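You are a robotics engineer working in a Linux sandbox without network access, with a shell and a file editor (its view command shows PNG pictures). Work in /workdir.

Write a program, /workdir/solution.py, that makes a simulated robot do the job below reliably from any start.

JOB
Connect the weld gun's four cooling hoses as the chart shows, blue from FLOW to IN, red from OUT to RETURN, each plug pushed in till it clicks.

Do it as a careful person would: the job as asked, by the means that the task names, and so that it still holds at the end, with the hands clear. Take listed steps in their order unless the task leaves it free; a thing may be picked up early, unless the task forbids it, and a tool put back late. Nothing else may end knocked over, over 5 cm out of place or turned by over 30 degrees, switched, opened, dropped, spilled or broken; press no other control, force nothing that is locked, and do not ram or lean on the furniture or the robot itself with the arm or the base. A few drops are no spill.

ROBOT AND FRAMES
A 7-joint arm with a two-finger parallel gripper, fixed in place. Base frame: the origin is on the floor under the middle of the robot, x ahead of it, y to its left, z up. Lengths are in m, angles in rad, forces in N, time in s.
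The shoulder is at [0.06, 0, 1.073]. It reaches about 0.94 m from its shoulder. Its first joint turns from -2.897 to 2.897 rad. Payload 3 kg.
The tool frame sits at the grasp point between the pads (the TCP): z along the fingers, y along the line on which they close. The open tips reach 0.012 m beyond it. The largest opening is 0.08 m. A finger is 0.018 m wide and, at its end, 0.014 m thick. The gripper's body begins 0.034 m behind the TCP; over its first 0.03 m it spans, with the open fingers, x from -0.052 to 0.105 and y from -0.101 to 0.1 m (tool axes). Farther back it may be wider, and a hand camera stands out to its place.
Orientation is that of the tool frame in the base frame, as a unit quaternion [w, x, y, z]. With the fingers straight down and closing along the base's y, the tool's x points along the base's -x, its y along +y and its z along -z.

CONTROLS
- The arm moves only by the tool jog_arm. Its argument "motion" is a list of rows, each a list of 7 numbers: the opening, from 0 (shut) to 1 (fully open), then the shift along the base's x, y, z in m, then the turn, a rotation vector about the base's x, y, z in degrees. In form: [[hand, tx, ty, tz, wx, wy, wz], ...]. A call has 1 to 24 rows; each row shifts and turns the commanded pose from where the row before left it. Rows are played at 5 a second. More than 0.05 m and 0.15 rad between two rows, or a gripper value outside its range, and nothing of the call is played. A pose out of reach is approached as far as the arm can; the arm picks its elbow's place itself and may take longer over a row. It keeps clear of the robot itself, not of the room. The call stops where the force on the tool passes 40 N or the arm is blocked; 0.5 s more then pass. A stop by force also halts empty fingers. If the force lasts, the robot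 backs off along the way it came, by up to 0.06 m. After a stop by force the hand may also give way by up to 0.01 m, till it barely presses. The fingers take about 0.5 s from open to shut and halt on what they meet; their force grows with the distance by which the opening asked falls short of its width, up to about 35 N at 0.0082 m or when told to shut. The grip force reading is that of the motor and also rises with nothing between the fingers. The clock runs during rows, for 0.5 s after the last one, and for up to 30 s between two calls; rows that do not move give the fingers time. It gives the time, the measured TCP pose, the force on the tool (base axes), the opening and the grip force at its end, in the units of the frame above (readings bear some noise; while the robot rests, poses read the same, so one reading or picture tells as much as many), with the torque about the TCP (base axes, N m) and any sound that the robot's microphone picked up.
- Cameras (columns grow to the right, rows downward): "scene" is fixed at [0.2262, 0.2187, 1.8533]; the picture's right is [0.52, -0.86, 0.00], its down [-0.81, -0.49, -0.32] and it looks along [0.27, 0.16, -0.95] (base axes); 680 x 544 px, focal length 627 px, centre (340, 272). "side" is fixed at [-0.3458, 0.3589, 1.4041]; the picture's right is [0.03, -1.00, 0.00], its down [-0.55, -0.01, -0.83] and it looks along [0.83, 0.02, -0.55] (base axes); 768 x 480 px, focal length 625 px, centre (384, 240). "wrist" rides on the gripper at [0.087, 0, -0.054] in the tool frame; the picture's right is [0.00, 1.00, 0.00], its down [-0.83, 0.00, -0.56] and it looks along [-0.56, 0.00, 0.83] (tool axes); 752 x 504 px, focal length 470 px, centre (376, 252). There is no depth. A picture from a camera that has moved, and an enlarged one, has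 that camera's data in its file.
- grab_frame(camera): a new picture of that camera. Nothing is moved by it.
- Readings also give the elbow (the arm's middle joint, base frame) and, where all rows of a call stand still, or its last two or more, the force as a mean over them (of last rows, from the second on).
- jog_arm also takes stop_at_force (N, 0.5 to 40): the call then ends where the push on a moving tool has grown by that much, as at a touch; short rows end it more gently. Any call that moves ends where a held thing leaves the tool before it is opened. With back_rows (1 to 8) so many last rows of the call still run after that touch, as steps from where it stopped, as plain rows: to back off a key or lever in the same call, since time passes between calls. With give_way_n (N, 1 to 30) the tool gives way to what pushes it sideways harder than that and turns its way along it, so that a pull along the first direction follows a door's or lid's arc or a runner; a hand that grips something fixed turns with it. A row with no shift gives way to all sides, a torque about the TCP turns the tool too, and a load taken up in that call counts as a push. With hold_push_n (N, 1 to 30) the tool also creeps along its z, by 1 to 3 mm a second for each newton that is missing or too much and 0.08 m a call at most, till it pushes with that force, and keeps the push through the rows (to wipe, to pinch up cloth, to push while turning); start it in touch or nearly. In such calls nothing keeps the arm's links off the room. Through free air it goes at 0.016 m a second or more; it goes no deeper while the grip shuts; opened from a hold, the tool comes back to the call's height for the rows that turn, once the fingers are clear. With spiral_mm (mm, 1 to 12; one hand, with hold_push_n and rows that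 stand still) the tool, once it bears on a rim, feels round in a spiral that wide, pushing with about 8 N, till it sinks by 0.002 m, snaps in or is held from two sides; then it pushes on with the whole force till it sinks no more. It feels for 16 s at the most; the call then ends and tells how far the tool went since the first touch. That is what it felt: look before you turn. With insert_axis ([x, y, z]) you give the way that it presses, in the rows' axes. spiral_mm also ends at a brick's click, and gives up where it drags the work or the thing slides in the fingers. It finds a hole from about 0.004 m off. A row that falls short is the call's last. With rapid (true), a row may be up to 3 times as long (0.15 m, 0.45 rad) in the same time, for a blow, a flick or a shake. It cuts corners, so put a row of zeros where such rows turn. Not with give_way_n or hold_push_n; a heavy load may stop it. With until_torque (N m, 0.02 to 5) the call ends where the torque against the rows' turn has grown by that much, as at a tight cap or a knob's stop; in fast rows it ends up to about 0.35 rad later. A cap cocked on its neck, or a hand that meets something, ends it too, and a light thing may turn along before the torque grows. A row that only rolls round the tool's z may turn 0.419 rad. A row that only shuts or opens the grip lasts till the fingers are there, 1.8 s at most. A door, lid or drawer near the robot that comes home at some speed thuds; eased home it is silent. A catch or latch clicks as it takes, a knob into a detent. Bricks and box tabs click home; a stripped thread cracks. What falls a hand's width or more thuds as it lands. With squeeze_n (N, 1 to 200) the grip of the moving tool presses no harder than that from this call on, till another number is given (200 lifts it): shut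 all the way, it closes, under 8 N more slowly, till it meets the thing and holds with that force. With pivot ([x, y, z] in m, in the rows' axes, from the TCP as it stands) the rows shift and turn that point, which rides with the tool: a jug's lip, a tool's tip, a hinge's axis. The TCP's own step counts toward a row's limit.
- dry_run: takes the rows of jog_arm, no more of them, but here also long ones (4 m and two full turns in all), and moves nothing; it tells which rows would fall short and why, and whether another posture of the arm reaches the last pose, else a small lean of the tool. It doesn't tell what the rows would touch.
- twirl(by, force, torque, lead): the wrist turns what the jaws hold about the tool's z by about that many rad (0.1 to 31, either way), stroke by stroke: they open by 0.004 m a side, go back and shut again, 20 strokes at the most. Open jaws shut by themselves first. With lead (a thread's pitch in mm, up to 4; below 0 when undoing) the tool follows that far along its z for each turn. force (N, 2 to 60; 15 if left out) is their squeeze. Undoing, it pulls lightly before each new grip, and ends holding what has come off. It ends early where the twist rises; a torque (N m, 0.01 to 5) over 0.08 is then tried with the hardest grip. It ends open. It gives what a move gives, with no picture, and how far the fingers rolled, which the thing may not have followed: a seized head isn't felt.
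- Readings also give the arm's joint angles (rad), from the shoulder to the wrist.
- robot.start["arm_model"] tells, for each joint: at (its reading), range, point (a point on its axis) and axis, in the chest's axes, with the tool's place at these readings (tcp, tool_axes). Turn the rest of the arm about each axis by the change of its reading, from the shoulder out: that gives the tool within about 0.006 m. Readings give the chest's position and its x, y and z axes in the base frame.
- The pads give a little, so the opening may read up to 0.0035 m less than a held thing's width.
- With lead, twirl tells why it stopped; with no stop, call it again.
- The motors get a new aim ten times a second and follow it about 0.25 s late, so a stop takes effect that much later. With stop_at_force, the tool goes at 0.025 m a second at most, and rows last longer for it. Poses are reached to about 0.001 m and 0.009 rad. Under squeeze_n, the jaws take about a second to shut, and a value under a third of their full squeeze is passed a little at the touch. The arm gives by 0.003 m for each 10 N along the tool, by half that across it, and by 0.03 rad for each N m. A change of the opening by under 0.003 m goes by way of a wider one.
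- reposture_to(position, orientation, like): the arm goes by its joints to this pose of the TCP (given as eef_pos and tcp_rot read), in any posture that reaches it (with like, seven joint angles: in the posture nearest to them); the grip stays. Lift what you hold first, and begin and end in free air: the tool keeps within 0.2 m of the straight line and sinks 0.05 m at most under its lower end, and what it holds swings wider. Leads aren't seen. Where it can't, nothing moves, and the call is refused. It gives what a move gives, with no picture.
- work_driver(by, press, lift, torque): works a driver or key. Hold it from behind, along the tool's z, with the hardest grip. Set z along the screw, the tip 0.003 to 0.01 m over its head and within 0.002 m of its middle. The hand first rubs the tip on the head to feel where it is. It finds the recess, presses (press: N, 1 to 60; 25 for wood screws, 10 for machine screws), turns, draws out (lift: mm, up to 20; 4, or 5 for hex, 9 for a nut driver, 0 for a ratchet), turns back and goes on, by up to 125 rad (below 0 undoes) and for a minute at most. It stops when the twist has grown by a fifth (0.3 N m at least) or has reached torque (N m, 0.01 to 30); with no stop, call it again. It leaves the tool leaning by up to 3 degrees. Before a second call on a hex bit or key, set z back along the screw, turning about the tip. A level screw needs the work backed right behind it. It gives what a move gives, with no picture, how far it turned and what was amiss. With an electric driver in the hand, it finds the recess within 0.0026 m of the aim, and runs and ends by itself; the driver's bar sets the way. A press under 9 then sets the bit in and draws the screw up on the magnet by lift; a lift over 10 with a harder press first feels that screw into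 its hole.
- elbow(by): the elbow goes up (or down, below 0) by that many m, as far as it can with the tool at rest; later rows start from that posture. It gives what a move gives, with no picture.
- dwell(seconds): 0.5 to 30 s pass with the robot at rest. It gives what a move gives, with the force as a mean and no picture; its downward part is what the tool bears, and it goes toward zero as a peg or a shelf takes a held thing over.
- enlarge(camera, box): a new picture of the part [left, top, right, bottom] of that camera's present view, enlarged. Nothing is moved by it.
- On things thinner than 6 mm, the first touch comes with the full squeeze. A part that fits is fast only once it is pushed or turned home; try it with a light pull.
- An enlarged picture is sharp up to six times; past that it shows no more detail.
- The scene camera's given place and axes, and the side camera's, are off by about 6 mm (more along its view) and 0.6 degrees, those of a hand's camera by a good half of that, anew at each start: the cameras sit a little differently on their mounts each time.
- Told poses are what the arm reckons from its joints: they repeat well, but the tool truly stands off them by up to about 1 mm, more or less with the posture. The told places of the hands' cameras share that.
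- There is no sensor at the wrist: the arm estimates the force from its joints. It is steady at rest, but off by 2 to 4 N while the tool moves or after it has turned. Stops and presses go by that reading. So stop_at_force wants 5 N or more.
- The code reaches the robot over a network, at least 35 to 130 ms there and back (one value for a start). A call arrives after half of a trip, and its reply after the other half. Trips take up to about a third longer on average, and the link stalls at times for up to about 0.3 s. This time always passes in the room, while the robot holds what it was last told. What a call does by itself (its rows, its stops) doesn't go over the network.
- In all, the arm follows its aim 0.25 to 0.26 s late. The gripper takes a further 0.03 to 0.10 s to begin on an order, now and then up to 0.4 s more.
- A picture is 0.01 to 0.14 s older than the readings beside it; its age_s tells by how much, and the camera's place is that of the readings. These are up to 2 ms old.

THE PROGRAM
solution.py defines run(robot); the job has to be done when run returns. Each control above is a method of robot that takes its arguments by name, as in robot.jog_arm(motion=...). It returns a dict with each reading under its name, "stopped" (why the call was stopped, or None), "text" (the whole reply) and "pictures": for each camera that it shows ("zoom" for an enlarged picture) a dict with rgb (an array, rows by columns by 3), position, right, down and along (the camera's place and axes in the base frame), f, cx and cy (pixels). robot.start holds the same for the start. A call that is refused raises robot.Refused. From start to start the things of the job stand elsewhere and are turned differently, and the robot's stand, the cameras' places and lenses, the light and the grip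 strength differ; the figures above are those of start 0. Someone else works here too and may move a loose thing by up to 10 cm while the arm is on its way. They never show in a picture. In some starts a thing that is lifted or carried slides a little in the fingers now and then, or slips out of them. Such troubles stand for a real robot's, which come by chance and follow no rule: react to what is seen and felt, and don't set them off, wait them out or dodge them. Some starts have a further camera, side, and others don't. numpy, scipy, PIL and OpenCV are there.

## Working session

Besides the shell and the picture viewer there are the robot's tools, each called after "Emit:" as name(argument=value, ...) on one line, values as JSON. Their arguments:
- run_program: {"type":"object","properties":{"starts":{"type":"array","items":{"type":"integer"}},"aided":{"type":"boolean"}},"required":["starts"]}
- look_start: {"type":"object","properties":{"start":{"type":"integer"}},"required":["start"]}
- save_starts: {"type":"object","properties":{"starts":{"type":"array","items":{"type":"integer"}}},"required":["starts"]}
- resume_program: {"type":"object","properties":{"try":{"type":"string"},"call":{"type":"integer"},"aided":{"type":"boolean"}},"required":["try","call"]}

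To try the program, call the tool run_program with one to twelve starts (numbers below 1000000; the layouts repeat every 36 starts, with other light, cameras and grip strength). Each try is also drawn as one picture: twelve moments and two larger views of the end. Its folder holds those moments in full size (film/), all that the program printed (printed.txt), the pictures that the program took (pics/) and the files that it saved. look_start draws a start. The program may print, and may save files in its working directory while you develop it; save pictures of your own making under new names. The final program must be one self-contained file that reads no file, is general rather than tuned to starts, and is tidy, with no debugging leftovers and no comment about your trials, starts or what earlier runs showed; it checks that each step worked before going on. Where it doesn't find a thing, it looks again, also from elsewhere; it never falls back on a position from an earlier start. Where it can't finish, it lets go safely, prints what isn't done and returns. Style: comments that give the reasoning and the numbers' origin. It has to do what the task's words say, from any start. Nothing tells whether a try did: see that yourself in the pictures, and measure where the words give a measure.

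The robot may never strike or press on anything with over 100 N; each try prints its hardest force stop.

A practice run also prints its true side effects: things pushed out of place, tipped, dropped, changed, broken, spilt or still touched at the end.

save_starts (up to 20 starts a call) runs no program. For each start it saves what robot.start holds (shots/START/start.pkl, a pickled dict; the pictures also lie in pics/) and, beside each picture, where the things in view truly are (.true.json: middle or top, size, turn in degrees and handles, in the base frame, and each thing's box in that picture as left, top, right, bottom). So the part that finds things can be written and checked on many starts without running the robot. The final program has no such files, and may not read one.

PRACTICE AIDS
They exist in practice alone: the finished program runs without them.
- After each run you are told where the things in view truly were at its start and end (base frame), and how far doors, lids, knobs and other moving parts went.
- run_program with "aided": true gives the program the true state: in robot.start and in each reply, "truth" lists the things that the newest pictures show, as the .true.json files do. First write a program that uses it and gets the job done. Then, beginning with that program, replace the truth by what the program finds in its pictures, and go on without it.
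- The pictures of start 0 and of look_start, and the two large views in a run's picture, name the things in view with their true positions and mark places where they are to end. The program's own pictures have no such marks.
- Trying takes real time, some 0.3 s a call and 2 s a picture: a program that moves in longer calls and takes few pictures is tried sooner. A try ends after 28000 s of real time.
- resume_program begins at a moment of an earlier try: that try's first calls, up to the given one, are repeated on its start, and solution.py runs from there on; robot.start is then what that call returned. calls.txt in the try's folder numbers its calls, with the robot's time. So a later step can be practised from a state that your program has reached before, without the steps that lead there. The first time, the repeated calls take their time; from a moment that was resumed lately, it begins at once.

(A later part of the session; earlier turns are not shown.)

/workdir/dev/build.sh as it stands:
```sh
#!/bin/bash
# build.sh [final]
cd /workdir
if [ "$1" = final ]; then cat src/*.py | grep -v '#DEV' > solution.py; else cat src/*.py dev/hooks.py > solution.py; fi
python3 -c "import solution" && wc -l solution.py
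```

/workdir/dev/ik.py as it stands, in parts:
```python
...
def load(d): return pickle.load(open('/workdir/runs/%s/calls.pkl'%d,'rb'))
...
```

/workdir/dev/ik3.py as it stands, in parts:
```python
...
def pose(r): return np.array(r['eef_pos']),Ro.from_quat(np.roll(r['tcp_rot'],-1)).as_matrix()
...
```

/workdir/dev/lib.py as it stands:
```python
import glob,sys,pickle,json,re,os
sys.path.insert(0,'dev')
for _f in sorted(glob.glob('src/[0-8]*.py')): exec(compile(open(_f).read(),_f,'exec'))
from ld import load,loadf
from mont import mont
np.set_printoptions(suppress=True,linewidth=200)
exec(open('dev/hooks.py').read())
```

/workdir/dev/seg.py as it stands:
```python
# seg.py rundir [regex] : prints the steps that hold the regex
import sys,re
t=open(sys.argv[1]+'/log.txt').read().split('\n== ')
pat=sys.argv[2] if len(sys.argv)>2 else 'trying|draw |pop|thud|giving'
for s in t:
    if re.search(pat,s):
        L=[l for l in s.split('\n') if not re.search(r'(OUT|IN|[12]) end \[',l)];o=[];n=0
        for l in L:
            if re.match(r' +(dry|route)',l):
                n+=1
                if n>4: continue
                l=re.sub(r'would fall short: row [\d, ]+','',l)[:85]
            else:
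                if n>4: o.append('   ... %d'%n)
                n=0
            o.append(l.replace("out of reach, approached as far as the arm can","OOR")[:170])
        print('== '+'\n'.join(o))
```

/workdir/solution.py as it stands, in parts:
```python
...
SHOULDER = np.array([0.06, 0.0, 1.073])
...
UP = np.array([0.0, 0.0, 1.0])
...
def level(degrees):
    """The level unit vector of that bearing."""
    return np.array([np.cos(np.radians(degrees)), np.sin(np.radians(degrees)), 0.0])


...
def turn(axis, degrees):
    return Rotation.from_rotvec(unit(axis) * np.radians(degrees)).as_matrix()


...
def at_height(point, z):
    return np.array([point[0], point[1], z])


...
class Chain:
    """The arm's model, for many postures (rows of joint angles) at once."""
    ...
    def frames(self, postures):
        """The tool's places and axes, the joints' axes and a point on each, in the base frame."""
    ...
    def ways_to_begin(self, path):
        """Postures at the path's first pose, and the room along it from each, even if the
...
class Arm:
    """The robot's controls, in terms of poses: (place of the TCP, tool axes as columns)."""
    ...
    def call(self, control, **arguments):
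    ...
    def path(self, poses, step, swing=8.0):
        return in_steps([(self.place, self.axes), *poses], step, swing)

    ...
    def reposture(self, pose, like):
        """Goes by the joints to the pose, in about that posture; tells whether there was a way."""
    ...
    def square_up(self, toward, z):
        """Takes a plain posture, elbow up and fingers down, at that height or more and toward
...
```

Emit:
run_program(starts=[3601,29,3976,9])

```text
start 3601: the program ran to its end; ended at 503 s after 286 calls; force stops 0; side effects: none; picture: runs/047_start3601/film.png
truly, at the start (base frame, m): blue hose middle [0.222, 0.551, 0.744]; blue hose plug middle [0.091, 0.675, 0.748], turned -133.0 degrees; blue hose plug middle [0.352, 0.425, 0.748], turned -133.0 degrees; red hose middle [0.351, 0.483, 0.744]; red hose plug middle [0.236, 0.623, 0.748], turned -140.0 degrees; red hose plug middle [0.464, 0.341, 0.748], turned -140.0 degrees; blue hose middle [0.633, 0.236, 0.744]; blue hose plug middle [0.503, 0.361, 0.748], turned -133.0 degrees; blue hose plug middle [0.763, 0.109, 0.748], turned -133.0 degrees; red hose middle [0.713, 0.204, 0.744]; red hose plug middle [0.592, 0.337, 0.748], turned -141.0 degrees; red hose plug middle [0.813, 0.051, 0.748], turned -142.0 degrees
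truly, at the end (base frame, m): blue hose middle [0.609, 0.437, 0.907]; blue hose plug middle [0.669, 0.391, 0.815], turned -142.0 degrees; blue hose plug middle [0.57, 0.448, 0.809], turned 37.0 degrees; red hose middle [0.481, 0.583, 0.91]; red hose plug middle [0.564, 0.544, 0.809], turned -115.0 degrees; red hose plug middle [0.408, 0.611, 0.831], turned -28.0 degrees; blue hose middle [0.484, 0.579, 0.911]; blue hose plug middle [0.45, 0.653, 0.831], turned 135.0 degrees; blue hose plug middle [0.519, 0.499, 0.809], turned 90.0 degrees; red hose middle [0.661, 0.44, 0.901]; red hose plug middle [0.615, 0.493, 0.809], turned -146.0 degrees; red hose plug middle [0.709, 0.351, 0.815], turned 114.0 degrees
all four hoses are connected

start 29: the program ran to its end; ended at 587 s after 296 calls; force stops 0; side effects: none; picture: runs/047_start29/film.png
truly, at the start (base frame, m): blue hose middle [0.316, 0.465, 0.744]; blue hose plug middle [0.152, 0.541, 0.748], turned -114.0 degrees; blue hose plug middle [0.48, 0.387, 0.748], turned -113.0 degrees; red hose middle [0.434, 0.441, 0.749]; red hose plug middle [0.328, 0.588, 0.748], turned -143.0 degrees; red hose plug middle [0.544, 0.297, 0.748], turned -143.0 degrees; blue hose middle [0.783, 0.081, 0.744]; blue hose plug middle [0.654, 0.207, 0.748], turned -134.0 degrees; blue hose plug middle [0.912, -0.047, 0.748], turned -134.0 degrees; red hose middle [0.678, 0.005, 0.744]; red hose plug middle [0.559, 0.142, 0.748], turned -139.0 degrees; red hose plug middle [0.794, -0.133, 0.748], turned -139.0 degrees
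truly, at the end (base frame, m): blue hose middle [0.683, 0.3, 0.905]; blue hose plug middle [0.64, 0.307, 0.809], turned -135.0 degrees; blue hose plug middle [0.74, 0.249, 0.815], turned 47.0 degrees; red hose middle [0.722, 0.29, 0.901]; red hose plug middle [0.78, 0.21, 0.815], turned -81.0 degrees; red hose plug middle [0.686, 0.352, 0.809], turned 25.0 degrees; blue hose middle [0.55, 0.443, 0.91]; blue hose plug middle [0.521, 0.511, 0.831], turned 152.0 degrees; blue hose plug middle [0.59, 0.358, 0.809], turned 75.0 degrees; red hose middle [0.56, 0.44, 0.911]; red hose plug middle [0.479, 0.469, 0.831], turned 135.0 degrees; red hose plug middle [0.635, 0.403, 0.809], turned 87.0 degrees
draw [-374  -57    4] [-236.    0. -236.] [-352 -215   20] 0.0 0.56
all four hoses are connected

start 3976: the program ran to its end; ended at 1103 s after 491 calls; force stops 0; side effects: none; picture: runs/047_start3976/film.png
truly, at the start (base frame, m): blue hose middle [0.174, 0.427, 0.744]; blue hose plug middle [0.044, 0.554, 0.748], turned -134.0 degrees; blue hose plug middle [0.302, 0.299, 0.748], turned -134.0 degrees; red hose middle [0.296, 0.454, 0.749]; red hose plug middle [0.149, 0.557, 0.748], turned -127.0 degrees; red hose plug middle [0.437, 0.339, 0.748], turned -127.0 degrees; blue hose middle [0.513, 0.254, 0.744]; blue hose plug middle [0.376, 0.373, 0.748], turned -129.0 degrees; blue hose plug middle [0.655, 0.142, 0.748], turned -129.0 degrees; red hose middle [0.524, 0.16, 0.744]; red hose plug middle [0.361, 0.237, 0.748], turned -115.0 degrees; red hose plug middle [0.687, 0.081, 0.748], turned -115.0 degrees
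truly, at the end (base frame, m): blue hose middle [0.414, 0.511, 0.911]; blue hose plug middle [0.379, 0.582, 0.831], turned 127.0 degrees; blue hose plug middle [0.448, 0.428, 0.809], turned 78.0 degrees; red hose middle [0.591, 0.343, 0.856]; red hose plug middle [0.639, 0.281, 0.815], turned 135.0 degrees; red hose plug middle [0.544, 0.423, 0.809], turned 28.0 degrees; blue hose middle [0.566, 0.335, 0.902]; blue hose plug middle [0.599, 0.32, 0.815], turned 44.0 degrees; blue hose plug middle [0.499, 0.378, 0.809], turned -166.0 degrees; red hose middle [0.418, 0.515, 0.909]; red hose plug middle [0.337, 0.54, 0.831], turned 149.0 degrees; red hose plug middle [0.494, 0.473, 0.809], turned 73.0 degrees
trying again: the fingers shut to 0.0 mm, not on one plug or hose
draw [-329 -152    4] [-218.    0. -218.] [-368 -165   20] 0.0 0.26
trying again: the plug didn't click into RETURN 2
trying again: no plug shows squarely between the pads
draw [259 -94   4] [-216.    0. -216.] [ 279 -165   20] 0.0 1.49
trying again: the plug has slid so that the hand has no room at FLOW 2
trying again: the plug has slid so that the hand has no room at FLOW 2
all four hoses are connected

start 9: the program ran to its end; ended at 562 s after 307 calls; force stops 0; side effects: none; picture: runs/047_start9/film.png
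truly, at the start (base frame, m): blue hose middle [0.207, 0.543, 0.744]; blue hose plug middle [0.07, 0.661, 0.748], turned -130.0 degrees; blue hose plug middle [0.342, 0.422, 0.748], turned -130.0 degrees; red hose middle [0.298, 0.633, 0.744]; red hose plug middle [0.196, 0.782, 0.748], turned -145.0 degrees; red hose plug middle [0.399, 0.483, 0.748], turned -145.0 degrees; blue hose middle [0.626, 0.232, 0.744]; blue hose plug middle [0.507, 0.368, 0.748], turned -138.0 degrees; blue hose plug middle [0.744, 0.095, 0.748], turned -138.0 degrees; red hose middle [0.504, 0.205, 0.744]; red hose plug middle [0.373, 0.329, 0.748], turned -133.0 degrees; red hose plug middle [0.634, 0.078, 0.748], turned -133.0 degrees
truly, at the end (base frame, m): blue hose middle [0.576, 0.465, 0.908]; blue hose plug middle [0.634, 0.426, 0.815], turned 163.0 degrees; blue hose plug middle [0.534, 0.484, 0.809], turned 51.0 degrees; red hose middle [0.438, 0.615, 0.909]; red hose plug middle [0.372, 0.646, 0.831], turned -122.0 degrees; red hose plug middle [0.529, 0.58, 0.809], turned 54.0 degrees; blue hose middle [0.446, 0.598, 0.909]; blue hose plug middle [0.484, 0.534, 0.809], turned -122.0 degrees; blue hose plug middle [0.415, 0.688, 0.831], turned 115.0 degrees; red hose middle [0.624, 0.474, 0.901]; red hose plug middle [0.579, 0.529, 0.809], turned -170.0 degrees; red hose plug middle [0.674, 0.387, 0.815], turned 116.0 degrees
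draw [-126 -119    4] [-226.    0. -226.] [ -46 -190   20] 0.0 0.55
all four hoses are connected
```

```bash
cd /workdir && for s in 3601 9; do grep "^==\|set out\|refused\|route\|dry\|reach" runs/047_start$s/log.txt | cut -c1-110 | tr -s ' ' | tr '\n' ' ' | sed 's/== /\n/g'; done; echo; python3 dev/seg.py runs/047_start3976 'trying' | cut -c1-175 | head -120
```

```text
 call 29 43.3 elbow {'out of reach, approached as far as the arm can': 'row 1'} [2.1, -0.7, 0.3] [0.3724 
('red', 'transformer OUT', 'RETURN 1') 49.2  set out [ 0.6 0. 0.4 2. -0.7 1.5 -1. ] off 0.08 room 0.25 0.27  route side -160 no 0 room 0.28 
('red', 'RETURN 1', 'transformer OUT') 118.0  set out [-0.6 -0.9 1.1 2.3 1. 1.3 -1. ] off 0.10 room 0.48 0.50  route side -65 no 0 room 0.55 
('red', 'gun OUT', 'RETURN 2') 160.6  set out [ 0.2 0.2 0. 1.9 -0.8 1. -1.5] off 0.04 room 0.55 0.56  route side -20 no 0 room 0.59 
('red', 'RETURN 2', 'gun OUT') 207.4  set out [ 0.3 0. 0.2 1.9 0.2 1.3 -0.6] off 0.09 room 0.41 0.46  route side -85 no 1 room 0.21 
('blue', 'FLOW 1', 'transformer IN') 250.2  set out [ 1.6 0.9 -1.6 1.9 0.5 0.8 -2.4] off 0.11 room 0.30 0.30  route side -50 no 0 room 0.29 
('blue', 'transformer IN', 'FLOW 1') 300.0  set out [ 1.6 0.1 -0.5 1.9 0.3 1.2 0.3] off 0.05 room 0.28 0.29  route side -165 no 0 room 0.32 
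('blue', 'FLOW 2', 'gun IN') 343.6  set out [-0.5 -0.6 1.6 1.9 1.4 1.3 1.5] off 0.05 room 0.34 0.40  dry 206 would fall short: row 7, 8, 9, 10, 11 (row 7: joint 3, 6 at its end (1 is at the shoulder); shor  reposture refused [-0.5 -0.9 1.5 1.9 1.6 1.5 1.5]  reposture refused [-0.5 -1. 1.4 1.9 1.7 1.6 1.5]  reposture refused [-0.5 -0.9 1.5 1.9 1.6 1.5 1.5]  reposture refused [-0.5 -0.9 1.5 1.9 1.6 1.5 1.5]  reposture refused [-0.5 -0.9 1.5 1.9 1.6 1.5 1.5]  reposture refused [-0.5 -1. 1.4 1.9 1.7 1.6 1.5]  reposture refused [-0.5 -0.9 1.5 1.9 1.5 1.5 1.5]  set out [-0.5 -0.6 1.6 1.9 1.4 1.3 1.5] off 0.06 room 0.34 0.40  dry 215 would fall short: row 7, 8, 9, 10, 11 (row 7: joint 3, 6 at its end (1 is at the shoulder); shor  reposture refused [-0.5 -0.9 1.5 1.9 1.6 1.5 1.5]  set out [-0.5 -0.6 1.6 1.9 1.4 1.3 1.5] off 0.06 room 0.33 0.39  dry 217 would fall short: row 7, 8, 9, 10, 11 (row 7: joint 3, 6 at its end (1 is at the shoulder); shor  reposture refused [-0.5 -0.9 1.5 1.9 1.6 1.5 1.5]  reposture refused [-0.5 -0.9 1.5 1.9 1.6 1.5 1.5]  set out [ 0.5 0.1 0.7 1.9 -0.7 1.6 -0.9] off 0.02 room 0.18 0.19  route side -95 no 0 room 0.19 
('blue', 'gun IN', 'FLOW 2') 437.6  set out [-0.9 0.5 1.5 1.9 -0.8 1. -0.4] off 0.06 room 0.31 0.32  route side -85 no 0 room 0.12 
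None 481.1  call 29 43.3 elbow {'out of reach, approached as far as the arm can': 'row 1'} [-1.4, -1.5, 0.4] [0.338 
('red', 'gun OUT', 'RETURN 2') 49.3  set out [ 0.2 -0.1 0.1 2.2 -0.9 0.9 -1.5] off 0.02 room 0.63 0.64  route side -15 no 0 room 0.64 
('red', 'RETURN 2', 'gun OUT') 101.3  set out [-0.9 -0.4 1.3 2. 0.8 1.5 -0.7] off 0.11 room 0.46 0.47  route side -115 no 0 room 0.50 
('blue', 'transformer IN', 'FLOW 1') 150.6  set out [ 0.2 0.2 0.1 1.9 -0.9 1. -1.5] off 0.09 room 0.63 0.64  route side -20 no 0 room 0.41 
('red', 'RETURN 1', 'transformer OUT') 199.8  set out [ 2. 0.3 -1.1 1.7 0.3 1.3 1.6] off 0.10 room 0.40 0.40 
('red', 'RETURN 1', 'transformer OUT') 279.2  set out [-0.2 0.4 1.5 1.9 -0.9 1.8 -0.7] off 0.01 room 0.35 0.37  route side -80 no 0 room 0.35 
('blue', 'FLOW 1', 'transformer IN') 326.6  set out [ 0.2 0.6 1.4 1.7 -0.6 1.2 0.7] off 0.08 room 0.47 0.49  route side -65 no 0 room 0.37 
('red', 'transformer OUT', 'RETURN 1') 373.9  set out [1. 0.1 0.2 2. 0.1 0.7 0.5] off 0.14 room 0.48 0.48  route side -105 no 0 room 0.45 
('blue', 'FLOW 2', 'gun IN') 417.1  reposture refused [-0.5 -0.8 1.5 1.9 1.6 1.4 1.5]  reposture refused [-0.5 -0.8 1.5 1.9 1.6 1.4 1.5]  reposture refused [-0.5 -1. 1.4 1.9 1.7 1.6 1.5]  reposture refused [-0.5 -0.8 1.5 1.9 1.6 1.4 1.5]  reposture refused [-0.5 -0.8 1.5 1.9 1.6 1.4 1.5]  reposture refused [-0.5 -0.9 1.5 1.9 1.5 1.5 1.5]  reposture refused [-0.5 -0.8 1.5 1.9 1.6 1.4 1.5]  reposture refused [-0.5 -0.8 1.5 1.9 1.6 1.4 1.5]  reposture refused [-0.5 -0.8 1.5 1.9 1.6 1.4 1.5]  reposture refused [-0.5 -0.8 1.5 1.9 1.6 1.4 1.5]  set out [ 0.6 0. 0.7 2. -0.6 1.6 -0.9] off 0.21 room 0.18 0.20  route side -90 no 0 room 0.20 
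('blue', 'gun IN', 'FLOW 2') 496.2  set out [-0.6 0.8 1.5 1.6 -0.8 1.6 -0.8] off 0.09 room 0.30 0.38  route side -85 no 0 room 0.30 
None 540.3 
== ('red', 'RETURN 1', 'transformer OUT') 101.9
  look 2 call 68
     0 red transformer OUT mate 3
     1 red [-348 -154    8] head -175 dip 1 sc 0.92 mate 2
     2 red [  28 -103    7] head 7 dip 3 sc 0.91 mate 1
     3 red [ -19 -132   12] head -99 dip 45 sc 0.82 mate 0
     4 blue [ -39 -227    9] head -2 dip -1 sc 0.92 mate 5
     5 blue [-419 -229    8] head 179 dip 0 sc 0.92 mate 4
     6 blue [323 -88   6] head 5 dip 4 sc 0.60 mate 7
     7 blue [ -57 -124   10] head -174 dip -3 sc 0.55 mate 6
   picks [(3, 42.0, 0, 1.8), (3, 42.0, 15, 2.22), (3, 35.0, 0, 2.64), (3, 35.0, 15, 2.78)]
      room 0.39 of 73
   reposture refused [-0.7 -1.   1.1  2.2  0.9  1.5 -0.5]
      set out [-1.   0.8  2.1  2.2 -0.8  1.4  0.8] off 0.03 room 0.39 0.42
   refit [-0.1 -1.   1.1] 2.2 1.0
trying again: the fingers shut to 0.0 mm, not on one plug or hose
== ('red', 'RETURN 2', 'gun OUT') 332.9
  look 8 call 170
     2 red gun OUT mate 3
     3 red [ 256 -144   10] head -150 dip 22 sc 0.92 mate 2
     4 blue [ -57 -123    9] head -175 dip -4 sc 0.92 mate 6
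     5 blue [ -39 -227    9] head -2 dip -3 sc 0.89 end [-385 -229    0]
     6 blue [322 -89   9] head 3 dip -2 sc 0.70 mate 4
   picks [(3, 42.0, 0, 1.5), (3, 42.0, 15, 1.51), (3, 35.0, 15, 1.7), (3, 35.0, 30, 1.99)]
      room 0.30 of 85
      set out [ 0.5  0.1 -0.3  1.7  0.2  1.6  0.4] off 0.02 room 0.29 0.30
   refit [ 0.1  0.3 -0.4] 0.8 1.0
   hold 179 slant 33.7 back 18.2 shallow 11.3 y 0.2 res 0.19 0.0148 [ 0.4  0.6 -0.2  2.   0.3  1.   0.2]
      tight [-inf]
      tight [-inf]
      tight [-inf]
      tight [-inf]
      tight [-inf]
      tight [-1.15412429]
      tight [-inf]
      tight [-inf]
      tight [-inf]
      tight [-inf]
   route side -95 no 0 room -inf
   hold 184 slant 29.2 back 16.6 shallow 12.1 y 0.0 res 0.28 0.0148 [ 2.   1.3 -1.2  2.2  2.7  0.7 -1.6]
      call 187 385.3 jog_arm  {'OOR': 'row 3, 4 (row 3: joint 5 at its end (1 is at the shoulder); short by 0.0 m and 0.0 rad)'} [-1.9, 0.4, -3.6] [0.5343, 0.4166, 0.8336
   SEAT RETURN 2 [-0.4  0.9 14.7] [-0.0004, 0.0004, -0.0064] [-1.9, 0.4, -3.6]
   hold 190 slant 29.2 back 16.9 shallow 12.2 y 0.1 res 0.50 0.0148 [ 2.1  1.6 -1.3  2.2  2.8  0.8 -1.4]
      call 191 389.0 jog_arm  {'OOR': 'row 2 (row 2: joint 5 at its end (1 is at the shoulder); short by 0.003 m and 0.0 rad)'} [0.7, -0.9, -3.5] [0.5344, 0.4154, 0.8451]
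      call 194 403.9 jog_arm  {'OOR': 'row 1, 2, 3, 4 (row 1: joint 2, 5 at its end (1 is at the shoulder); short by 0.0 m and 0.0 rad)'} [0.3, -1.5, -4.0] [0.5352, 0.417
   SEAT RETURN 2 [ 0.6  1.7 18.8] [-0.0004, 0.0004, -0.0064] [0.3, -1.5, -4.0]
   hold 197 slant 29.2 back 16.9 shallow 12.3 y -0.2 res 0.47 0.0148 [ 2.1  1.6 -1.3  2.2  2.8  0.8 -1.4]
      call 201 422.6 jog_arm  {'OOR': 'row 1, 2, 3, 4 (row 1: joint 2, 5 at its end (1 is at the shoulder); short by 0.0 m and 0.0 rad)'} [-0.3, -0.7, -4.3] [0.5346, 0.41
   SEAT RETURN 2 [ 0.2  1.8 20.4] [-0.0004, 0.0004, -0.0064] [-0.3, -0.7, -4.3]
trying again: the plug didn't click into RETURN 2
== ('red', 'RETURN 2', 'gun OUT') 469.9
  look 9 call 216
     2 red gun OUT mate 3
     3 red [ 441 -100    7] head -7 dip 17 sc 0.80 mate 2
     4 blue [ -57 -124    9] head -175 dip -3 sc 0.92 mate 5
     5 blue [322 -89   9] head 3 dip -1 sc 0.92 mate 4
     6 blue [ -39 -228    9] head -2 dip -2 sc 0.90 end [-385 -229    0]
   picks [(3, 42.0, -15, 0.8), (3, 35.0, -15, 0.82), (3, 35.0, 0, 1.12), (3, 42.0, 0, 1.66)]
      room 0.36 of 87
      set out [-1.7 -0.9  1.5  1.9  0.9  0.9 -2.5] off 0.11 room 0.36 0.36
   refit [-0.8 -1.   1.6] 5.3 1.0
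   hold 225 None 0.0144 [-2.  -1.2  2.2  1.9  1.2  0.4 -2.5]
trying again: no plug shows squarely between the pads
== ('blue', 'FLOW 2', 'gun IN') 745.0
  look 15 call 344
   picks []
  look 16 call 351
     6 blue [ -48 -112    9] head 164 dip -3 sc 0.91 mate 7
     7 blue [ 323 -165    9] head -2 dip -2 sc 0.78 mate 6
   picks [(7, 42.0, 0, 2.0), (7, 35.0, 0, 2.7)]
      room 0.10 of 79
      room 0.11 of 79
      room 0.05 of 79
      room 0.10 of 79
      room 0.47 of 79
      set out [ 0.3 -0.2 -0.   2.3 -0.9  0.9 -1.5] off 0.08 room 0.46 0.46
   refit [-0.2  0.4 -0.3] 0.9 1.0
   hold 360 slant 41.6 back 20.8 shallow 7.3 y -0.3 res 0.06 0.0148 [ 0.3  0.5 -0.1  2.3 -1.5  0.6 -0.7]
      tight [-0.48196296]
      tight [-0.66907129]
      tight [-inf]
      tight [-0.32639013]
      tight [0.04536579]
   route side 0 no 5 room 0.47
   hold 366 slant 40.3 back 20.0 shallow 7.9 y -0.4 res 0.03 0.0148 [ 0.5  0.6  0.   1.9  0.9  1.2 -2.4]
trying again: the plug has slid so that the hand has no room at FLOW 2
== ('blue', 'FLOW 2', 'gun IN') 846.3
  look 17 call 380
   picks []
  look 18 call 387
     6 blue [ 312 -145    9] head 49 dip 29 sc 0.60 end [  25 -330    6]
   picks [(6, 42.0, 0, 2.0), (6, 42.0, -15, 2.03), (6, 42.0, 15, 2.03), (6, 42.0, -30, 2.61)]
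      room 0.09 of 67
      room 0.02 of 67
      room 0.10 of 67
      room 0.07 of 67
      room 0.03 of 67
      room 0.55 of 67
      set out [ 0.3 -0.1 -0.1  2.1 -0.   0.9 -3. ] off 0.01 room 0.48 0.48
   refit [-0.1  0.3  1.2] 2.9 1.0
   hold 396 slant 41.7 back 22.0 shallow 5.9 y -0.8 res 0.43 0.0148 [ 0.3  0.4 -0.1  2.4  0.   0.  -3.1]
      tight [-0.51494149]
      tight [-inf]
      tight [-inf]
      tight [-0.12083362]
      tight [0.03346877]
   route side 0 no 5 room 0.40
   hold 400 slant 36.0 back 21.4 shallow 5.2 y -0.6 res 0.16 0.0148 [ 0.6  0.6 -0.1  1.9  0.9  1.2 -2.5]
   hold 402 slant 35.9 back 21.2 shallow 5.6 y -0.6 res 0.15 0.0148 [ 0.5  0.6 -0.1  1.8  0.9  1.4 -2.5]
trying again: the plug has slid so that the hand has no room at FLOW 2
```

```bash
cd /workdir && cat dev/t20.py; ls runs/047_start3976/pics | grep png | tr '\n' ' ' | cut -c1-1500; sed -n 66,80p runs/047_start3976/calls.txt | tr '\n' ';'; grep -A8 "look 3 call" runs/047_start3976/log.txt; python3 - <<'E'
import pickle
s,J=pickle.load(open('/workdir/runs/047_start3976/calls.pkl','rb'))
n=0
for i,(c,a,r) in enumerate(J):
    if c in('grab_frame','enlarge'):
        n+=1
        if 66<i<80 or 170<i<186 or 218<i<226: print(i+1,c,n)
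    if 70<i<77 or 172<i<179: print(i+1,c,r['force'],r['eef_pos'],r['joint angles'])
E
```

```text
exec(open('dev/lib.py').read())
d=sys.argv[1]
ims=[cv2.resize(cv2.imread(glob.glob(d+'/pics/%03d_*.png'%int(k))[0]),(600,402)) for k in sys.argv[2:]]
cv2.imwrite('dev/v.png',mont(ims,min(3,len(ims))))
000_scene.png 000_side.png 000_wrist.png 001_scene.png 004_wrist.png 007_wrist.png 009_wrist.png 013_wrist.png 016_wrist.png 018_wrist.png 021_wrist.png 023_wrist.png 026_wrist.png 030_wrist.png 032_wrist.png 034_wrist.png 037_wrist.png 039_wrist.png 042_wrist.png 046_wrist.png 048_wrist.png 050_wrist.png 056_wrist.png 062_zoom.png 070_zoom.png 081_wrist.png 083_wrist.png 085_wrist.png 092_wrist.png 103_wrist.png 106_wrist.png 108_wrist.png 113_wrist.png 119_zoom.png 124_zoom.png 134_wrist.png 136_wrist.png 138_wrist.png 142_wrist.png 144_wrist.png 146_wrist.png 167_wrist.png 169_wrist.png 171_wrist.png 174_wrist.png 177_wrist.png 179_wrist.png 183_wrist.png 189_zoom.png 194_zoom.png 203_wrist.png 205_wrist.png 207_wrist.png 211_wrist.png 217_zoom.png 222_zoom.png 229_zoom.png 237_zoom.png 254_wrist.png 256_wrist.png 258_wrist.png 262_wrist.png 268_zoom.png 278_wrist.png 280_wrist.png 282_wrist.png 286_wrist.png 291_zoom.png 298_zoom.png 306_wrist.png 308_wrist.png 310_wrist.png 316_wrist.png 321_zoom.png 327_zoom.png 336_wrist.png 338_wrist.png 340_wrist.png 344_wrist.png 350_zoom.png 354_zoom.png 362_wrist.png 364_wrist.png 366_wrist.png 370_wrist.png 372_wrist.png 374_wrist.png 391_wrist.png 393_wrist.png 395_wrist.png 398_wrist.png 400_wrist.png 402_wrist.png 407_wrist.png 412_zoom.png 418_zoom.png 429_wrist.png 431_wrist.png 433_wrist.png 436_wrist.png 438_wrist.png 441_wrist.png 445_wrist.png 450_zoom.png 454_zoom.png 456_zoom.png 467_wrist.png 469_wrist.png 471_wrist.p
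66 110.4 s grab_frame;67 112.8 s jog_arm;68 112.9 s grab_frame;69 120.8 s reposture_to;70 120.9 s dry_run;71 123.1 s jog_arm;72 123.2 s grab_frame;73 125.0 s jog_arm;74 127.8 s jog_arm;75 128.9 s jog_arm;76 130.1 s jog_arm;77 135.5 s jog_arm;78 146.9 s jog_arm;79 151.2 s reposture_to;80 153.7 s jog_arm;  look 3 call 85
     0 red transformer OUT mate 2
     1 red [-349 -154   10] head -171 dip -10 sc 0.92 mate 3
     2 red [  35 -155   10] head -51 dip 39 sc 0.89 mate 0
     3 red [  30 -104   12] head -0 dip -10 sc 0.61 mate 1
     4 blue [ -38 -227    9] head -3 dip -8 sc 0.91 mate 6
     5 blue [ -56 -122    8] head -175 dip -4 sc 0.89 mate 7
     6 blue [-420 -229    9] head 180 dip -6 sc 0.89 mate 4
     7 blue [325 -86   5] head 5 dip 4 sc 0.59 mate 5
68 grab_frame 25
72 grab_frame 26
72 grab_frame None None None
73 jog_arm [1.3, -3.0, -2.7] [0.3931, 0.3479, 0.8011] [-0.436, 0.871, 1.133, 2.342, -1.257, 0.813, 0.955]
74 jog_arm [-1.4, 1.5, 4.2] [0.399, 0.3524, 0.7734] [-0.37, 0.927, 1.056, 2.295, -1.332, 0.801, 0.993]
75 jog_arm [-0.9, 1.1, -1.3] [0.3989, 0.3517, 0.7715] [-0.368, 0.929, 1.051, 2.293, -1.339, 0.798, 0.995]
76 jog_arm [-1.0, 1.4, -1.4] [0.3989, 0.3517, 0.7716] [-0.368, 0.929, 1.051, 2.293, -1.337, 0.798, 0.995]
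77 jog_arm [2.1, -0.8, 1.4] [0.399, 0.3518, 0.8505] [-0.525, 0.813, 1.276, 2.354, -1.145, 0.876, 0.895]
174 grab_frame 51
174 grab_frame None None None
175 jog_arm [-1.4, -4.3, -3.1] [0.589, 0.1393, 0.7925] [0.405, 0.593, -0.19, 1.972, 0.332, 0.904, 0.258]
176 jog_arm [1.2, 1.0, 0.5] [0.5917, 0.1381, 0.7628] [0.386, 0.667, -0.171, 1.939, 0.351, 0.873, 0.236]
177 jog_arm [0.5, 0.2, 0.7] [0.5916, 0.138, 0.7627] [0.386, 0.667, -0.171, 1.939, 0.351, 0.871, 0.236]
178 jog_arm [-1.9, 1.0, -2.3] [0.5927, 0.1382, 0.8123] [0.422, 0.564, -0.216, 1.962, 0.333, 0.953, 0.246]
179 enlarge 52
179 enlarge None None None
184 enlarge 53
220 grab_frame 59
225 enlarge 60
```

```bash
cd /workdir && python3 dev/t20.py runs/047_start3976 92 183 189 262 268 106; python3 - <<'E'
import pickle
s,J=pickle.load(open('/workdir/runs/047_start3976/calls.pkl','rb'))
for i,(c,a,r) in enumerate(J):
    if (61<i<68 or 76<i<85 or 219<i<225) and r['joint angles']: print(i+1,c,r['force'],r['eef_pos'],r['joint angles'])
print(J[80][2]['text'])
E
grep survey runs/04[267]_start3976/log.txt
```

```text
63 jog_arm [3.5, -3.3, -3.9] [0.1332, 0.4099, 1.1693] [1.004, -0.358, 0.405, 2.14, -0.045, 1.518, 0.77]
65 jog_arm [-0.7, -1.5, -3.3] [0.3301, 0.4213, 1.1974] [0.826, 0.072, 0.152, 1.613, 0.058, 1.84, 0.197]
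67 jog_arm [0.2, -0.9, -3.7] [0.3194, 0.2245, 1.1685] [0.747, -0.639, -0.133, 2.414, 0.169, 1.449, -0.342]
78 jog_arm [-0.5, 0.9, -1.8] [0.3986, 0.3516, 1.1218] [-0.892, 0.77, 1.986, 2.14, -0.717, 1.41, 0.693]
79 reposture_to [-1.1, 2.0, -2.2] [0.3086, 0.3749, 1.0704] [0.946, -0.291, 0.038, 2.388, 0.009, 1.044, -0.005]
80 jog_arm [-0.9, 0.6, -1.6] [0.1336, 0.4101, 1.1685] [0.993, -0.365, 0.412, 2.147, -0.042, 1.506, 0.759]
82 jog_arm [-3.1, 1.2, -1.6] [0.3306, 0.4213, 1.198] [0.813, 0.082, 0.162, 1.597, 0.061, 1.855, 0.199]
84 jog_arm [-2.5, 0.2, -1.6] [0.3192, 0.2249, 1.1688] [0.742, -0.642, -0.127, 2.417, 0.171, 1.445, -0.346]
221 jog_arm [-1.9, -2.0, -0.7] [0.7189, 0.05, 0.7923] [-2.044, -1.169, 2.208, 1.894, 1.265, 0.309, -2.583]
222 jog_arm [0.1, 0.3, -0.1] [0.7246, 0.0552, 0.7625] [-2.075, -1.236, 2.246, 1.829, 1.274, 0.297, -2.546]
223 jog_arm [0.2, 0.6, -1.1] [0.7247, 0.0552, 0.7626] [-2.075, -1.234, 2.246, 1.831, 1.274, 0.297, -2.546]
224 jog_arm [-1.2, 0.3, -1.2] [0.7235, 0.0553, 0.8114] [-2.014, -1.157, 2.162, 1.901, 1.215, 0.351, -2.531]
taken
runs/042_start3976/log.txt: survey [0.4962 0.426  0.7397] -135.0 [ -3.8  -1.9 -11.6   2.1   0.5  -0.7  -0.    0.7   0.6  -0.4   0.5  -1.3  -0.2] 9 [-0.05  0.  ]
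runs/046_start3976/log.txt: survey [0.4959 0.4259 0.7407] -135.0 [ -3.6  -1.4 -12.5   1.3  -0.2  -0.9   0.    1.    0.6  -0.1   0.8  -0.8  -0.4] 8 [-0.05  0.  ]
runs/047_start3976/log.txt: survey [0.4958 0.4257 0.7408] -134.9 [ -3.8  -1.1 -12.5   2.    0.1  -1.7  -0.1   0.8   0.7  -0.1   0.9  -0.6  -0.6] 8 [-0.05  0.  ]
```

View /workdir/dev/v.png

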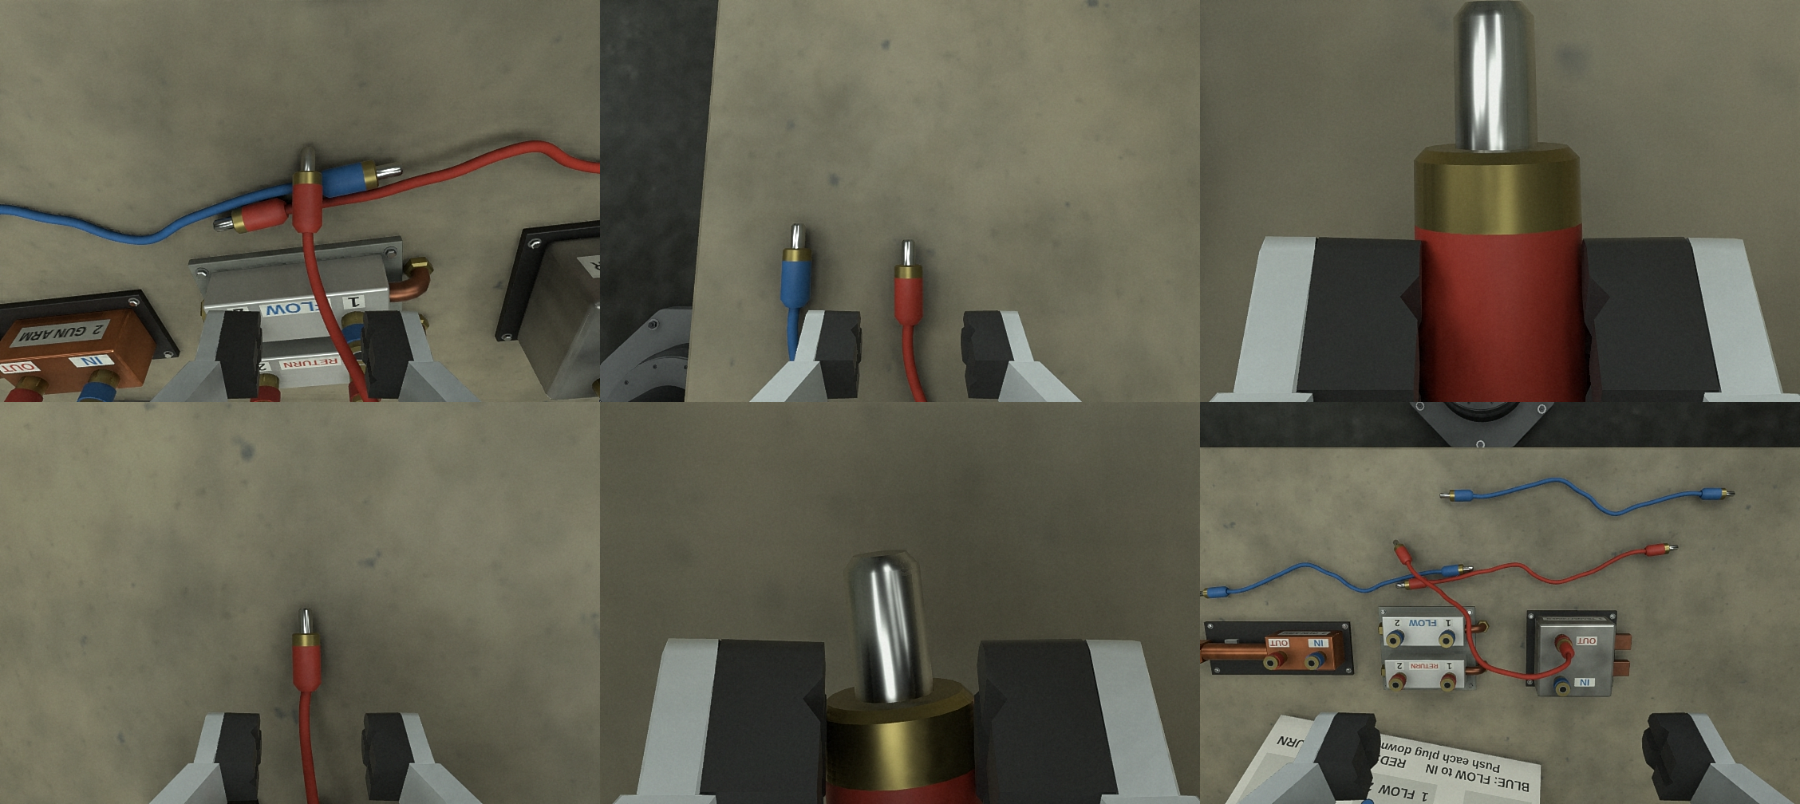

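```bash
cd /workdir && python3 -c "
from PIL import Image
a=Image.open('start0/pics/000_scene.png');b=Image.open('start0/pics/000_side.png');c=Image.open('runs/047_start9/pics/000_scene.png')
im=Image.new('RGB',(680*2+768,544));im.paste(a,(0,0));im.paste(b,(680,0));im.paste(c,(1448,0));im.resize((1596,408)).save('dev/v.png')"; grep -i refus runs/047_start9/calls.txt | head -3; python3 - <<'E'
import pickle,glob,numpy as np
for p in sorted(glob.glob('/workdir/shots/*/start.pkl'))[:8]:
    s=pickle.load(open(p,'rb'));print({k:np.round(v['position'],2).tolist() for k,v in s['pictures'].items()})
E
```

```text
{'scene': [0.23, 0.22, 1.85], 'wrist': [0.44, -0.06, 1.1], 'side': [-0.35, 0.36, 1.4]}
{'scene': [0.49, 0.57, 1.89], 'wrist': [0.28, 0.42, 1.1], 'side': [0.78, -0.34, 1.51]}
{'scene': [0.39, -0.2, 2.16], 'wrist': [0.3, 0.4, 1.06], 'side': [0.47, 0.96, 1.71]}
{'scene': [0.22, 0.22, 1.84], 'wrist': [0.34, 0.03, 1.1], 'side': [0.62, 0.76, 1.68]}
{'scene': [-0.43, 0.53, 1.09], 'wrist': [0.27, 0.43, 1.13], 'side': [0.98, -0.35, 1.5]}
{'scene': [0.64, -0.48, 1.13], 'wrist': [-0.05, 0.44, 1.13], 'side': [0.8, -0.06, 1.63]}
{'scene': [0.31, 0.24, 1.82], 'wrist': [0.45, 0.02, 1.11], 'side': [-0.34, 0.57, 1.76]}
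{'scene': [0.28, 0.3, 1.87], 'wrist': [0.35, 0.07, 1.12], 'side': [-0.26, 0.79, 1.46]}
```

View /workdir/dev/v.png

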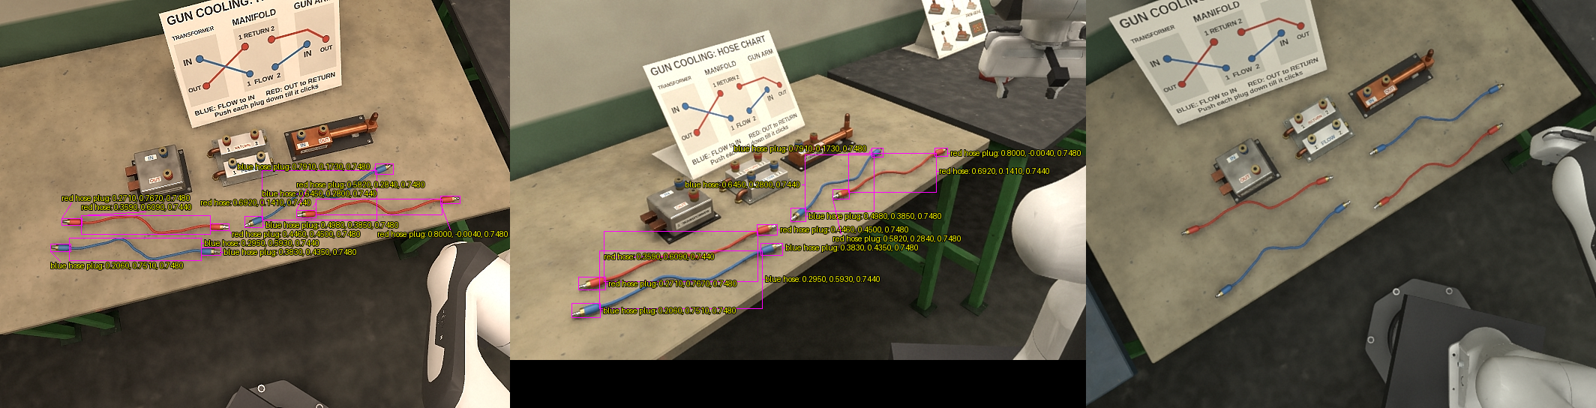

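```bash
cd /workdir && cat > dev/ghost2.py <<'E'

def run(robot):
    arm=Arm(robot);c=arm.chain
    for q in ([-0.5,-0.9,1.5,1.9,1.6,1.5,1.5],[-0.7,-1.,1.1,2.2,0.9,1.5,-0.5],[-0.5,-0.6,1.6,1.9,1.4,1.3,1.5]):
        arm.square_up(np.array([.4,.4,0]),1.12)
        p,R,_,_=c.frames(np.array([q]))
        for _ in range(2):
            try:
                r=arm.call("reposture_to", position=p[0].tolist(), like=q,orientation=np.roll(Rotation.from_matrix(R[0]).as_quat(), 1).tolist());print(q,r['joint angles'],r['time'])
            except Trouble as t: print(q,t)
    for q in ([-0.5,-0.7,1.55,1.9,1.5,1.4,1.5],[-0.5,-0.8,1.5,1.9,1.6,1.4,1.5],[-0.5,-0.9,1.5,1.9,1.6,1.5,1.5],[-0.5,-1.1,1.4,1.9,1.7,1.6,1.5]):
            p,R,_,_=c.frames(np.array([q]))
            try:
                r=arm.call("reposture_to", position=p[0].tolist(), like=q,orientation=np.roll(Rotation.from_matrix(R[0]).as_quat(), 1).tolist());print(q,r['joint angles'],r['time'])
            except Trouble as t: print(q,t)
E
cat src/*.py dev/hooks.py dev/ghost2.py > solution.py
```

```text
(no output)
```

Emit:
resume_program(try="047_start9", call=1)

```text
start 9: the program ran to its end; ended at 9 s after 13 calls; force stops 0; side effects: none; picture: runs/048_start9/film.png
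truly, at the start (base frame, m): blue hose middle [0.207, 0.543, 0.744]; blue hose plug middle [0.07, 0.661, 0.748], turned -130.0 degrees; blue hose plug middle [0.342, 0.422, 0.748], turned -130.0 degrees; red hose middle [0.298, 0.633, 0.744]; red hose plug middle [0.196, 0.782, 0.748], turned -145.0 degrees; red hose plug middle [0.399, 0.483, 0.748], turned -145.0 degrees; blue hose middle [0.626, 0.232, 0.744]; blue hose plug middle [0.507, 0.368, 0.748], turned -138.0 degrees; blue hose plug middle [0.744, 0.095, 0.748], turned -138.0 degrees; red hose middle [0.504, 0.205, 0.744]; red hose plug middle [0.373, 0.329, 0.748], turned -133.0 degrees; red hose plug middle [0.634, 0.078, 0.748], turned -133.0 degrees
truly, at the end (base frame, m): blue hose middle [0.207, 0.543, 0.744]; blue hose plug middle [0.07, 0.661, 0.748], turned -130.0 degrees; blue hose plug middle [0.342, 0.422, 0.748], turned -130.0 degrees; red hose middle [0.298, 0.633, 0.744]; red hose plug middle [0.196, 0.782, 0.748], turned -145.0 degrees; red hose plug middle [0.399, 0.483, 0.748], turned -145.0 degrees; blue hose middle [0.626, 0.232, 0.744]; blue hose plug middle [0.507, 0.368, 0.748], turned -138.0 degrees; blue hose plug middle [0.744, 0.095, 0.748], turned -138.0 degrees; red hose middle [0.504, 0.205, 0.744]; red hose plug middle [0.373, 0.329, 0.748], turned -133.0 degrees; red hose plug middle [0.634, 0.078, 0.748], turned -133.0 degrees
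[-0.5, -0.9, 1.5, 1.9, 1.6, 1.5, 1.5] reposture_to was refused: it found no way there; nothing moved
[-0.5, -0.9, 1.5, 1.9, 1.6, 1.5, 1.5] reposture_to was refused: it found no way there; nothing moved
[-0.7, -1.0, 1.1, 2.2, 0.9, 1.5, -0.5] reposture_to was refused: it found no way there; nothing moved
[-0.7, -1.0, 1.1, 2.2, 0.9, 1.5, -0.5] reposture_to was refused: it found no way there; nothing moved
[-0.5, -0.6, 1.6, 1.9, 1.4, 1.3, 1.5] [-0.503, -0.571, 1.62, 1.901, 1.377, 1.276, 1.501] 7.1
[-0.5, -0.6, 1.6, 1.9, 1.4, 1.3, 1.5] [-0.503, -0.571, 1.618, 1.901, 1.377, 1.276, 1.499] 7.8
[-0.5, -0.7, 1.55, 1.9, 1.5, 1.4, 1.5] [-0.499, -0.661, 1.573, 1.899, 1.468, 1.365, 1.504] 8.8
[-0.5, -0.8, 1.5, 1.9, 1.6, 1.4, 1.5] reposture_to was refused: it found no way there; nothing moved
[-0.5, -0.9, 1.5, 1.9, 1.6, 1.5, 1.5] reposture_to was refused: it found no way there; nothing moved
[-0.5, -1.1, 1.4, 1.9, 1.7, 1.6, 1.5] reposture_to was refused: it found no way there; nothing moved
```

```bash
cd /workdir && dev/build.sh && python3 - <<'E'
import sys;sys.path.insert(0,'/workdir');sys.path.insert(0,'/workdir/dev')
import solution as S,time,numpy as np,glob
from ik3 import *
A=[]
for d in glob.glob('runs/04[67]_*'):
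    s,J=load(d[5:]);c=S.Chain(s)
    A+=[r['joint angles'] for _,_,r in J if r['joint angles']]
A=np.array(A);P=c.frames(A)[3];E=P[:,3]
for y in np.arange(-.3,.35,.05):
    m=(E[:,1]>y)&(E[:,1]<y+.05)
    if m.any(): i=np.flatnonzero(m)[E[m,0].argmin()];print(round(y,2),E[i],P[i,2],A[i].round(1))
Q=np.array([[-0.5,-0.9,1.5,1.9,1.6,1.5,1.5],[-0.7,-1.,1.1,2.2,0.9,1.5,-0.5],[-0.5,-0.8,1.5,1.9,1.6,1.4,1.5],[-0.5,-1.1,1.4,1.9,1.7,1.6,1.5]])
print(c.frames(Q)[3][:,3]);print(c.frames(Q)[3][:,2])
E
cat > dev/ghost2.py <<'E'

def run(robot):
    arm=Arm(robot);c=arm.chain;rs=np.random.default_rng(1);out=[]
    for k in range(14):
        f=rs.uniform(0,90);pose=at_height(SHOULDER+rs.uniform(.4,.65)*level(f),1.2),turn(level(rs.uniform(0,360)),rs.uniform(0,45))@turn(UP,rs.uniform(-100,100))@np.array([-level(f), level(f + 90), -UP]).T
        Q,r=c.ways_to_begin([pose]);Q=Q[r>.1]
        for q in Q[rs.permutation(len(Q))[:14]]:
            arm.square_up(pose[0],1.2)
            ok=arm.reposture(pose,q);out.append((q,ok,arm.posture[0],arm.reading['time']))
    pickle.dump(out,open('rep.pkl','wb'))
_r2=run
def run(robot):
    import io
    with contextlib.redirect_stdout(io.StringIO()): _r2(robot)
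E
cat src/*.py dev/hooks.py dev/ghost2.py > solution.py
```

```text
1611 solution.py
-0.3 [ 0.103 -0.274  1.244] [ 0.035 -0.288  1.2  ] [ 1.5 -1.2 -0.9  2.8 -0.9  0.7 -1.6]
-0.25 [ 0.031 -0.215  1.317] [-0.031 -0.233  1.266] [ 1.2 -0.9 -0.7  2.9 -0.5  0.5 -1.9]
-0.2 [ 0.313 -0.191  1.153] [ 0.247 -0.227  1.188] [-0.9  1.2  1.1  2.4 -1.7  0.1  0. ]
-0.15 [-0.02  -0.103  1.372] [-0.064 -0.15   1.321] [ 0.9 -0.7 -0.   2.4  0.2  1.4 -0.2]
-0.1 [-0.097 -0.06   1.353] [-0.126 -0.116  1.3  ] [ 0.6 -0.8  0.4  2.8  0.3  0.6  0.2]
-0.05 [-0.067 -0.047  1.37 ] [-0.116 -0.089  1.319] [ 0.5 -0.7  0.2  2.5 -0.2  1.4  0. ]
-0.0 [-0.176  0.007  1.299] [-0.197 -0.054  1.248] [ 0.2 -1.   0.7  2.7  0.8  0.8 -0.1]
0.05 [-0.058  0.089  1.364] [-0.1    0.022  1.344] [-0.1 -0.5  1.1  2.2  0.7  1.3 -0.1]
0.1 [-0.112  0.126  1.32 ] [-0.146  0.053  1.306] [-0.2 -0.7  1.3  2.5  0.4  0.4  1.9]
0.15 [-0.097  0.162  1.309] [-0.13   0.087  1.309] [-0.4 -0.7  1.6  2.3  0.2  0.8  2.1]
0.2 [-0.093  0.24   1.233] [-0.125  0.171  1.264] [-0.7 -0.9  2.1  2.3  1.3  0.8  1.2]
0.25 [-0.093  0.266  1.184] [-0.134  0.203  1.217] [-0.8 -1.1  2.   1.7  0.1  1.1  1.8]
0.3 [-0.049  0.302  1.135] [-0.107  0.252  1.166] [-1.  -1.3  2.   1.6  0.3  1.3  1.9]
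[[-0.115  0.189  1.274]
 [-0.081  0.215  1.275]
 [-0.096  0.179  1.297]
 [-0.143  0.203  1.229]]
[[-0.157  0.119  1.269]
 [-0.143  0.171  1.244]
 [-0.139  0.109  1.293]
 [-0.187  0.135  1.216]]
```

Emit:
resume_program(try="047_start9", call=1)

```text
start 9: the program ran to its end; ended at 1081 s after 368 calls; force stops 0; side effects: none; picture: runs/049_start9/film.png
truly, at the start (base frame, m): blue hose middle [0.207, 0.543, 0.744]; blue hose plug middle [0.07, 0.661, 0.748], turned -130.0 degrees; blue hose plug middle [0.342, 0.422, 0.748], turned -130.0 degrees; red hose middle [0.298, 0.633, 0.744]; red hose plug middle [0.196, 0.782, 0.748], turned -145.0 degrees; red hose plug middle [0.399, 0.483, 0.748], turned -145.0 degrees; blue hose middle [0.626, 0.232, 0.744]; blue hose plug middle [0.507, 0.368, 0.748], turned -138.0 degrees; blue hose plug middle [0.744, 0.095, 0.748], turned -138.0 degrees; red hose middle [0.504, 0.205, 0.744]; red hose plug middle [0.373, 0.329, 0.748], turned -133.0 degrees; red hose plug middle [0.634, 0.078, 0.748], turned -133.0 degrees
truly, at the end (base frame, m): blue hose middle [0.207, 0.543, 0.744]; blue hose plug middle [0.07, 0.661, 0.748], turned -130.0 degrees; blue hose plug middle [0.342, 0.422, 0.748], turned -130.0 degrees; red hose middle [0.298, 0.633, 0.744]; red hose plug middle [0.196, 0.782, 0.748], turned -145.0 degrees; red hose plug middle [0.399, 0.483, 0.748], turned -145.0 degrees; blue hose middle [0.626, 0.232, 0.744]; blue hose plug middle [0.507, 0.368, 0.748], turned -138.0 degrees; blue hose plug middle [0.744, 0.095, 0.748], turned -138.0 degrees; red hose middle [0.504, 0.205, 0.744]; red hose plug middle [0.373, 0.329, 0.748], turned -133.0 degrees; red hose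 plug middle [0.634, 0.078, 0.748], turned -133.0 degrees
```

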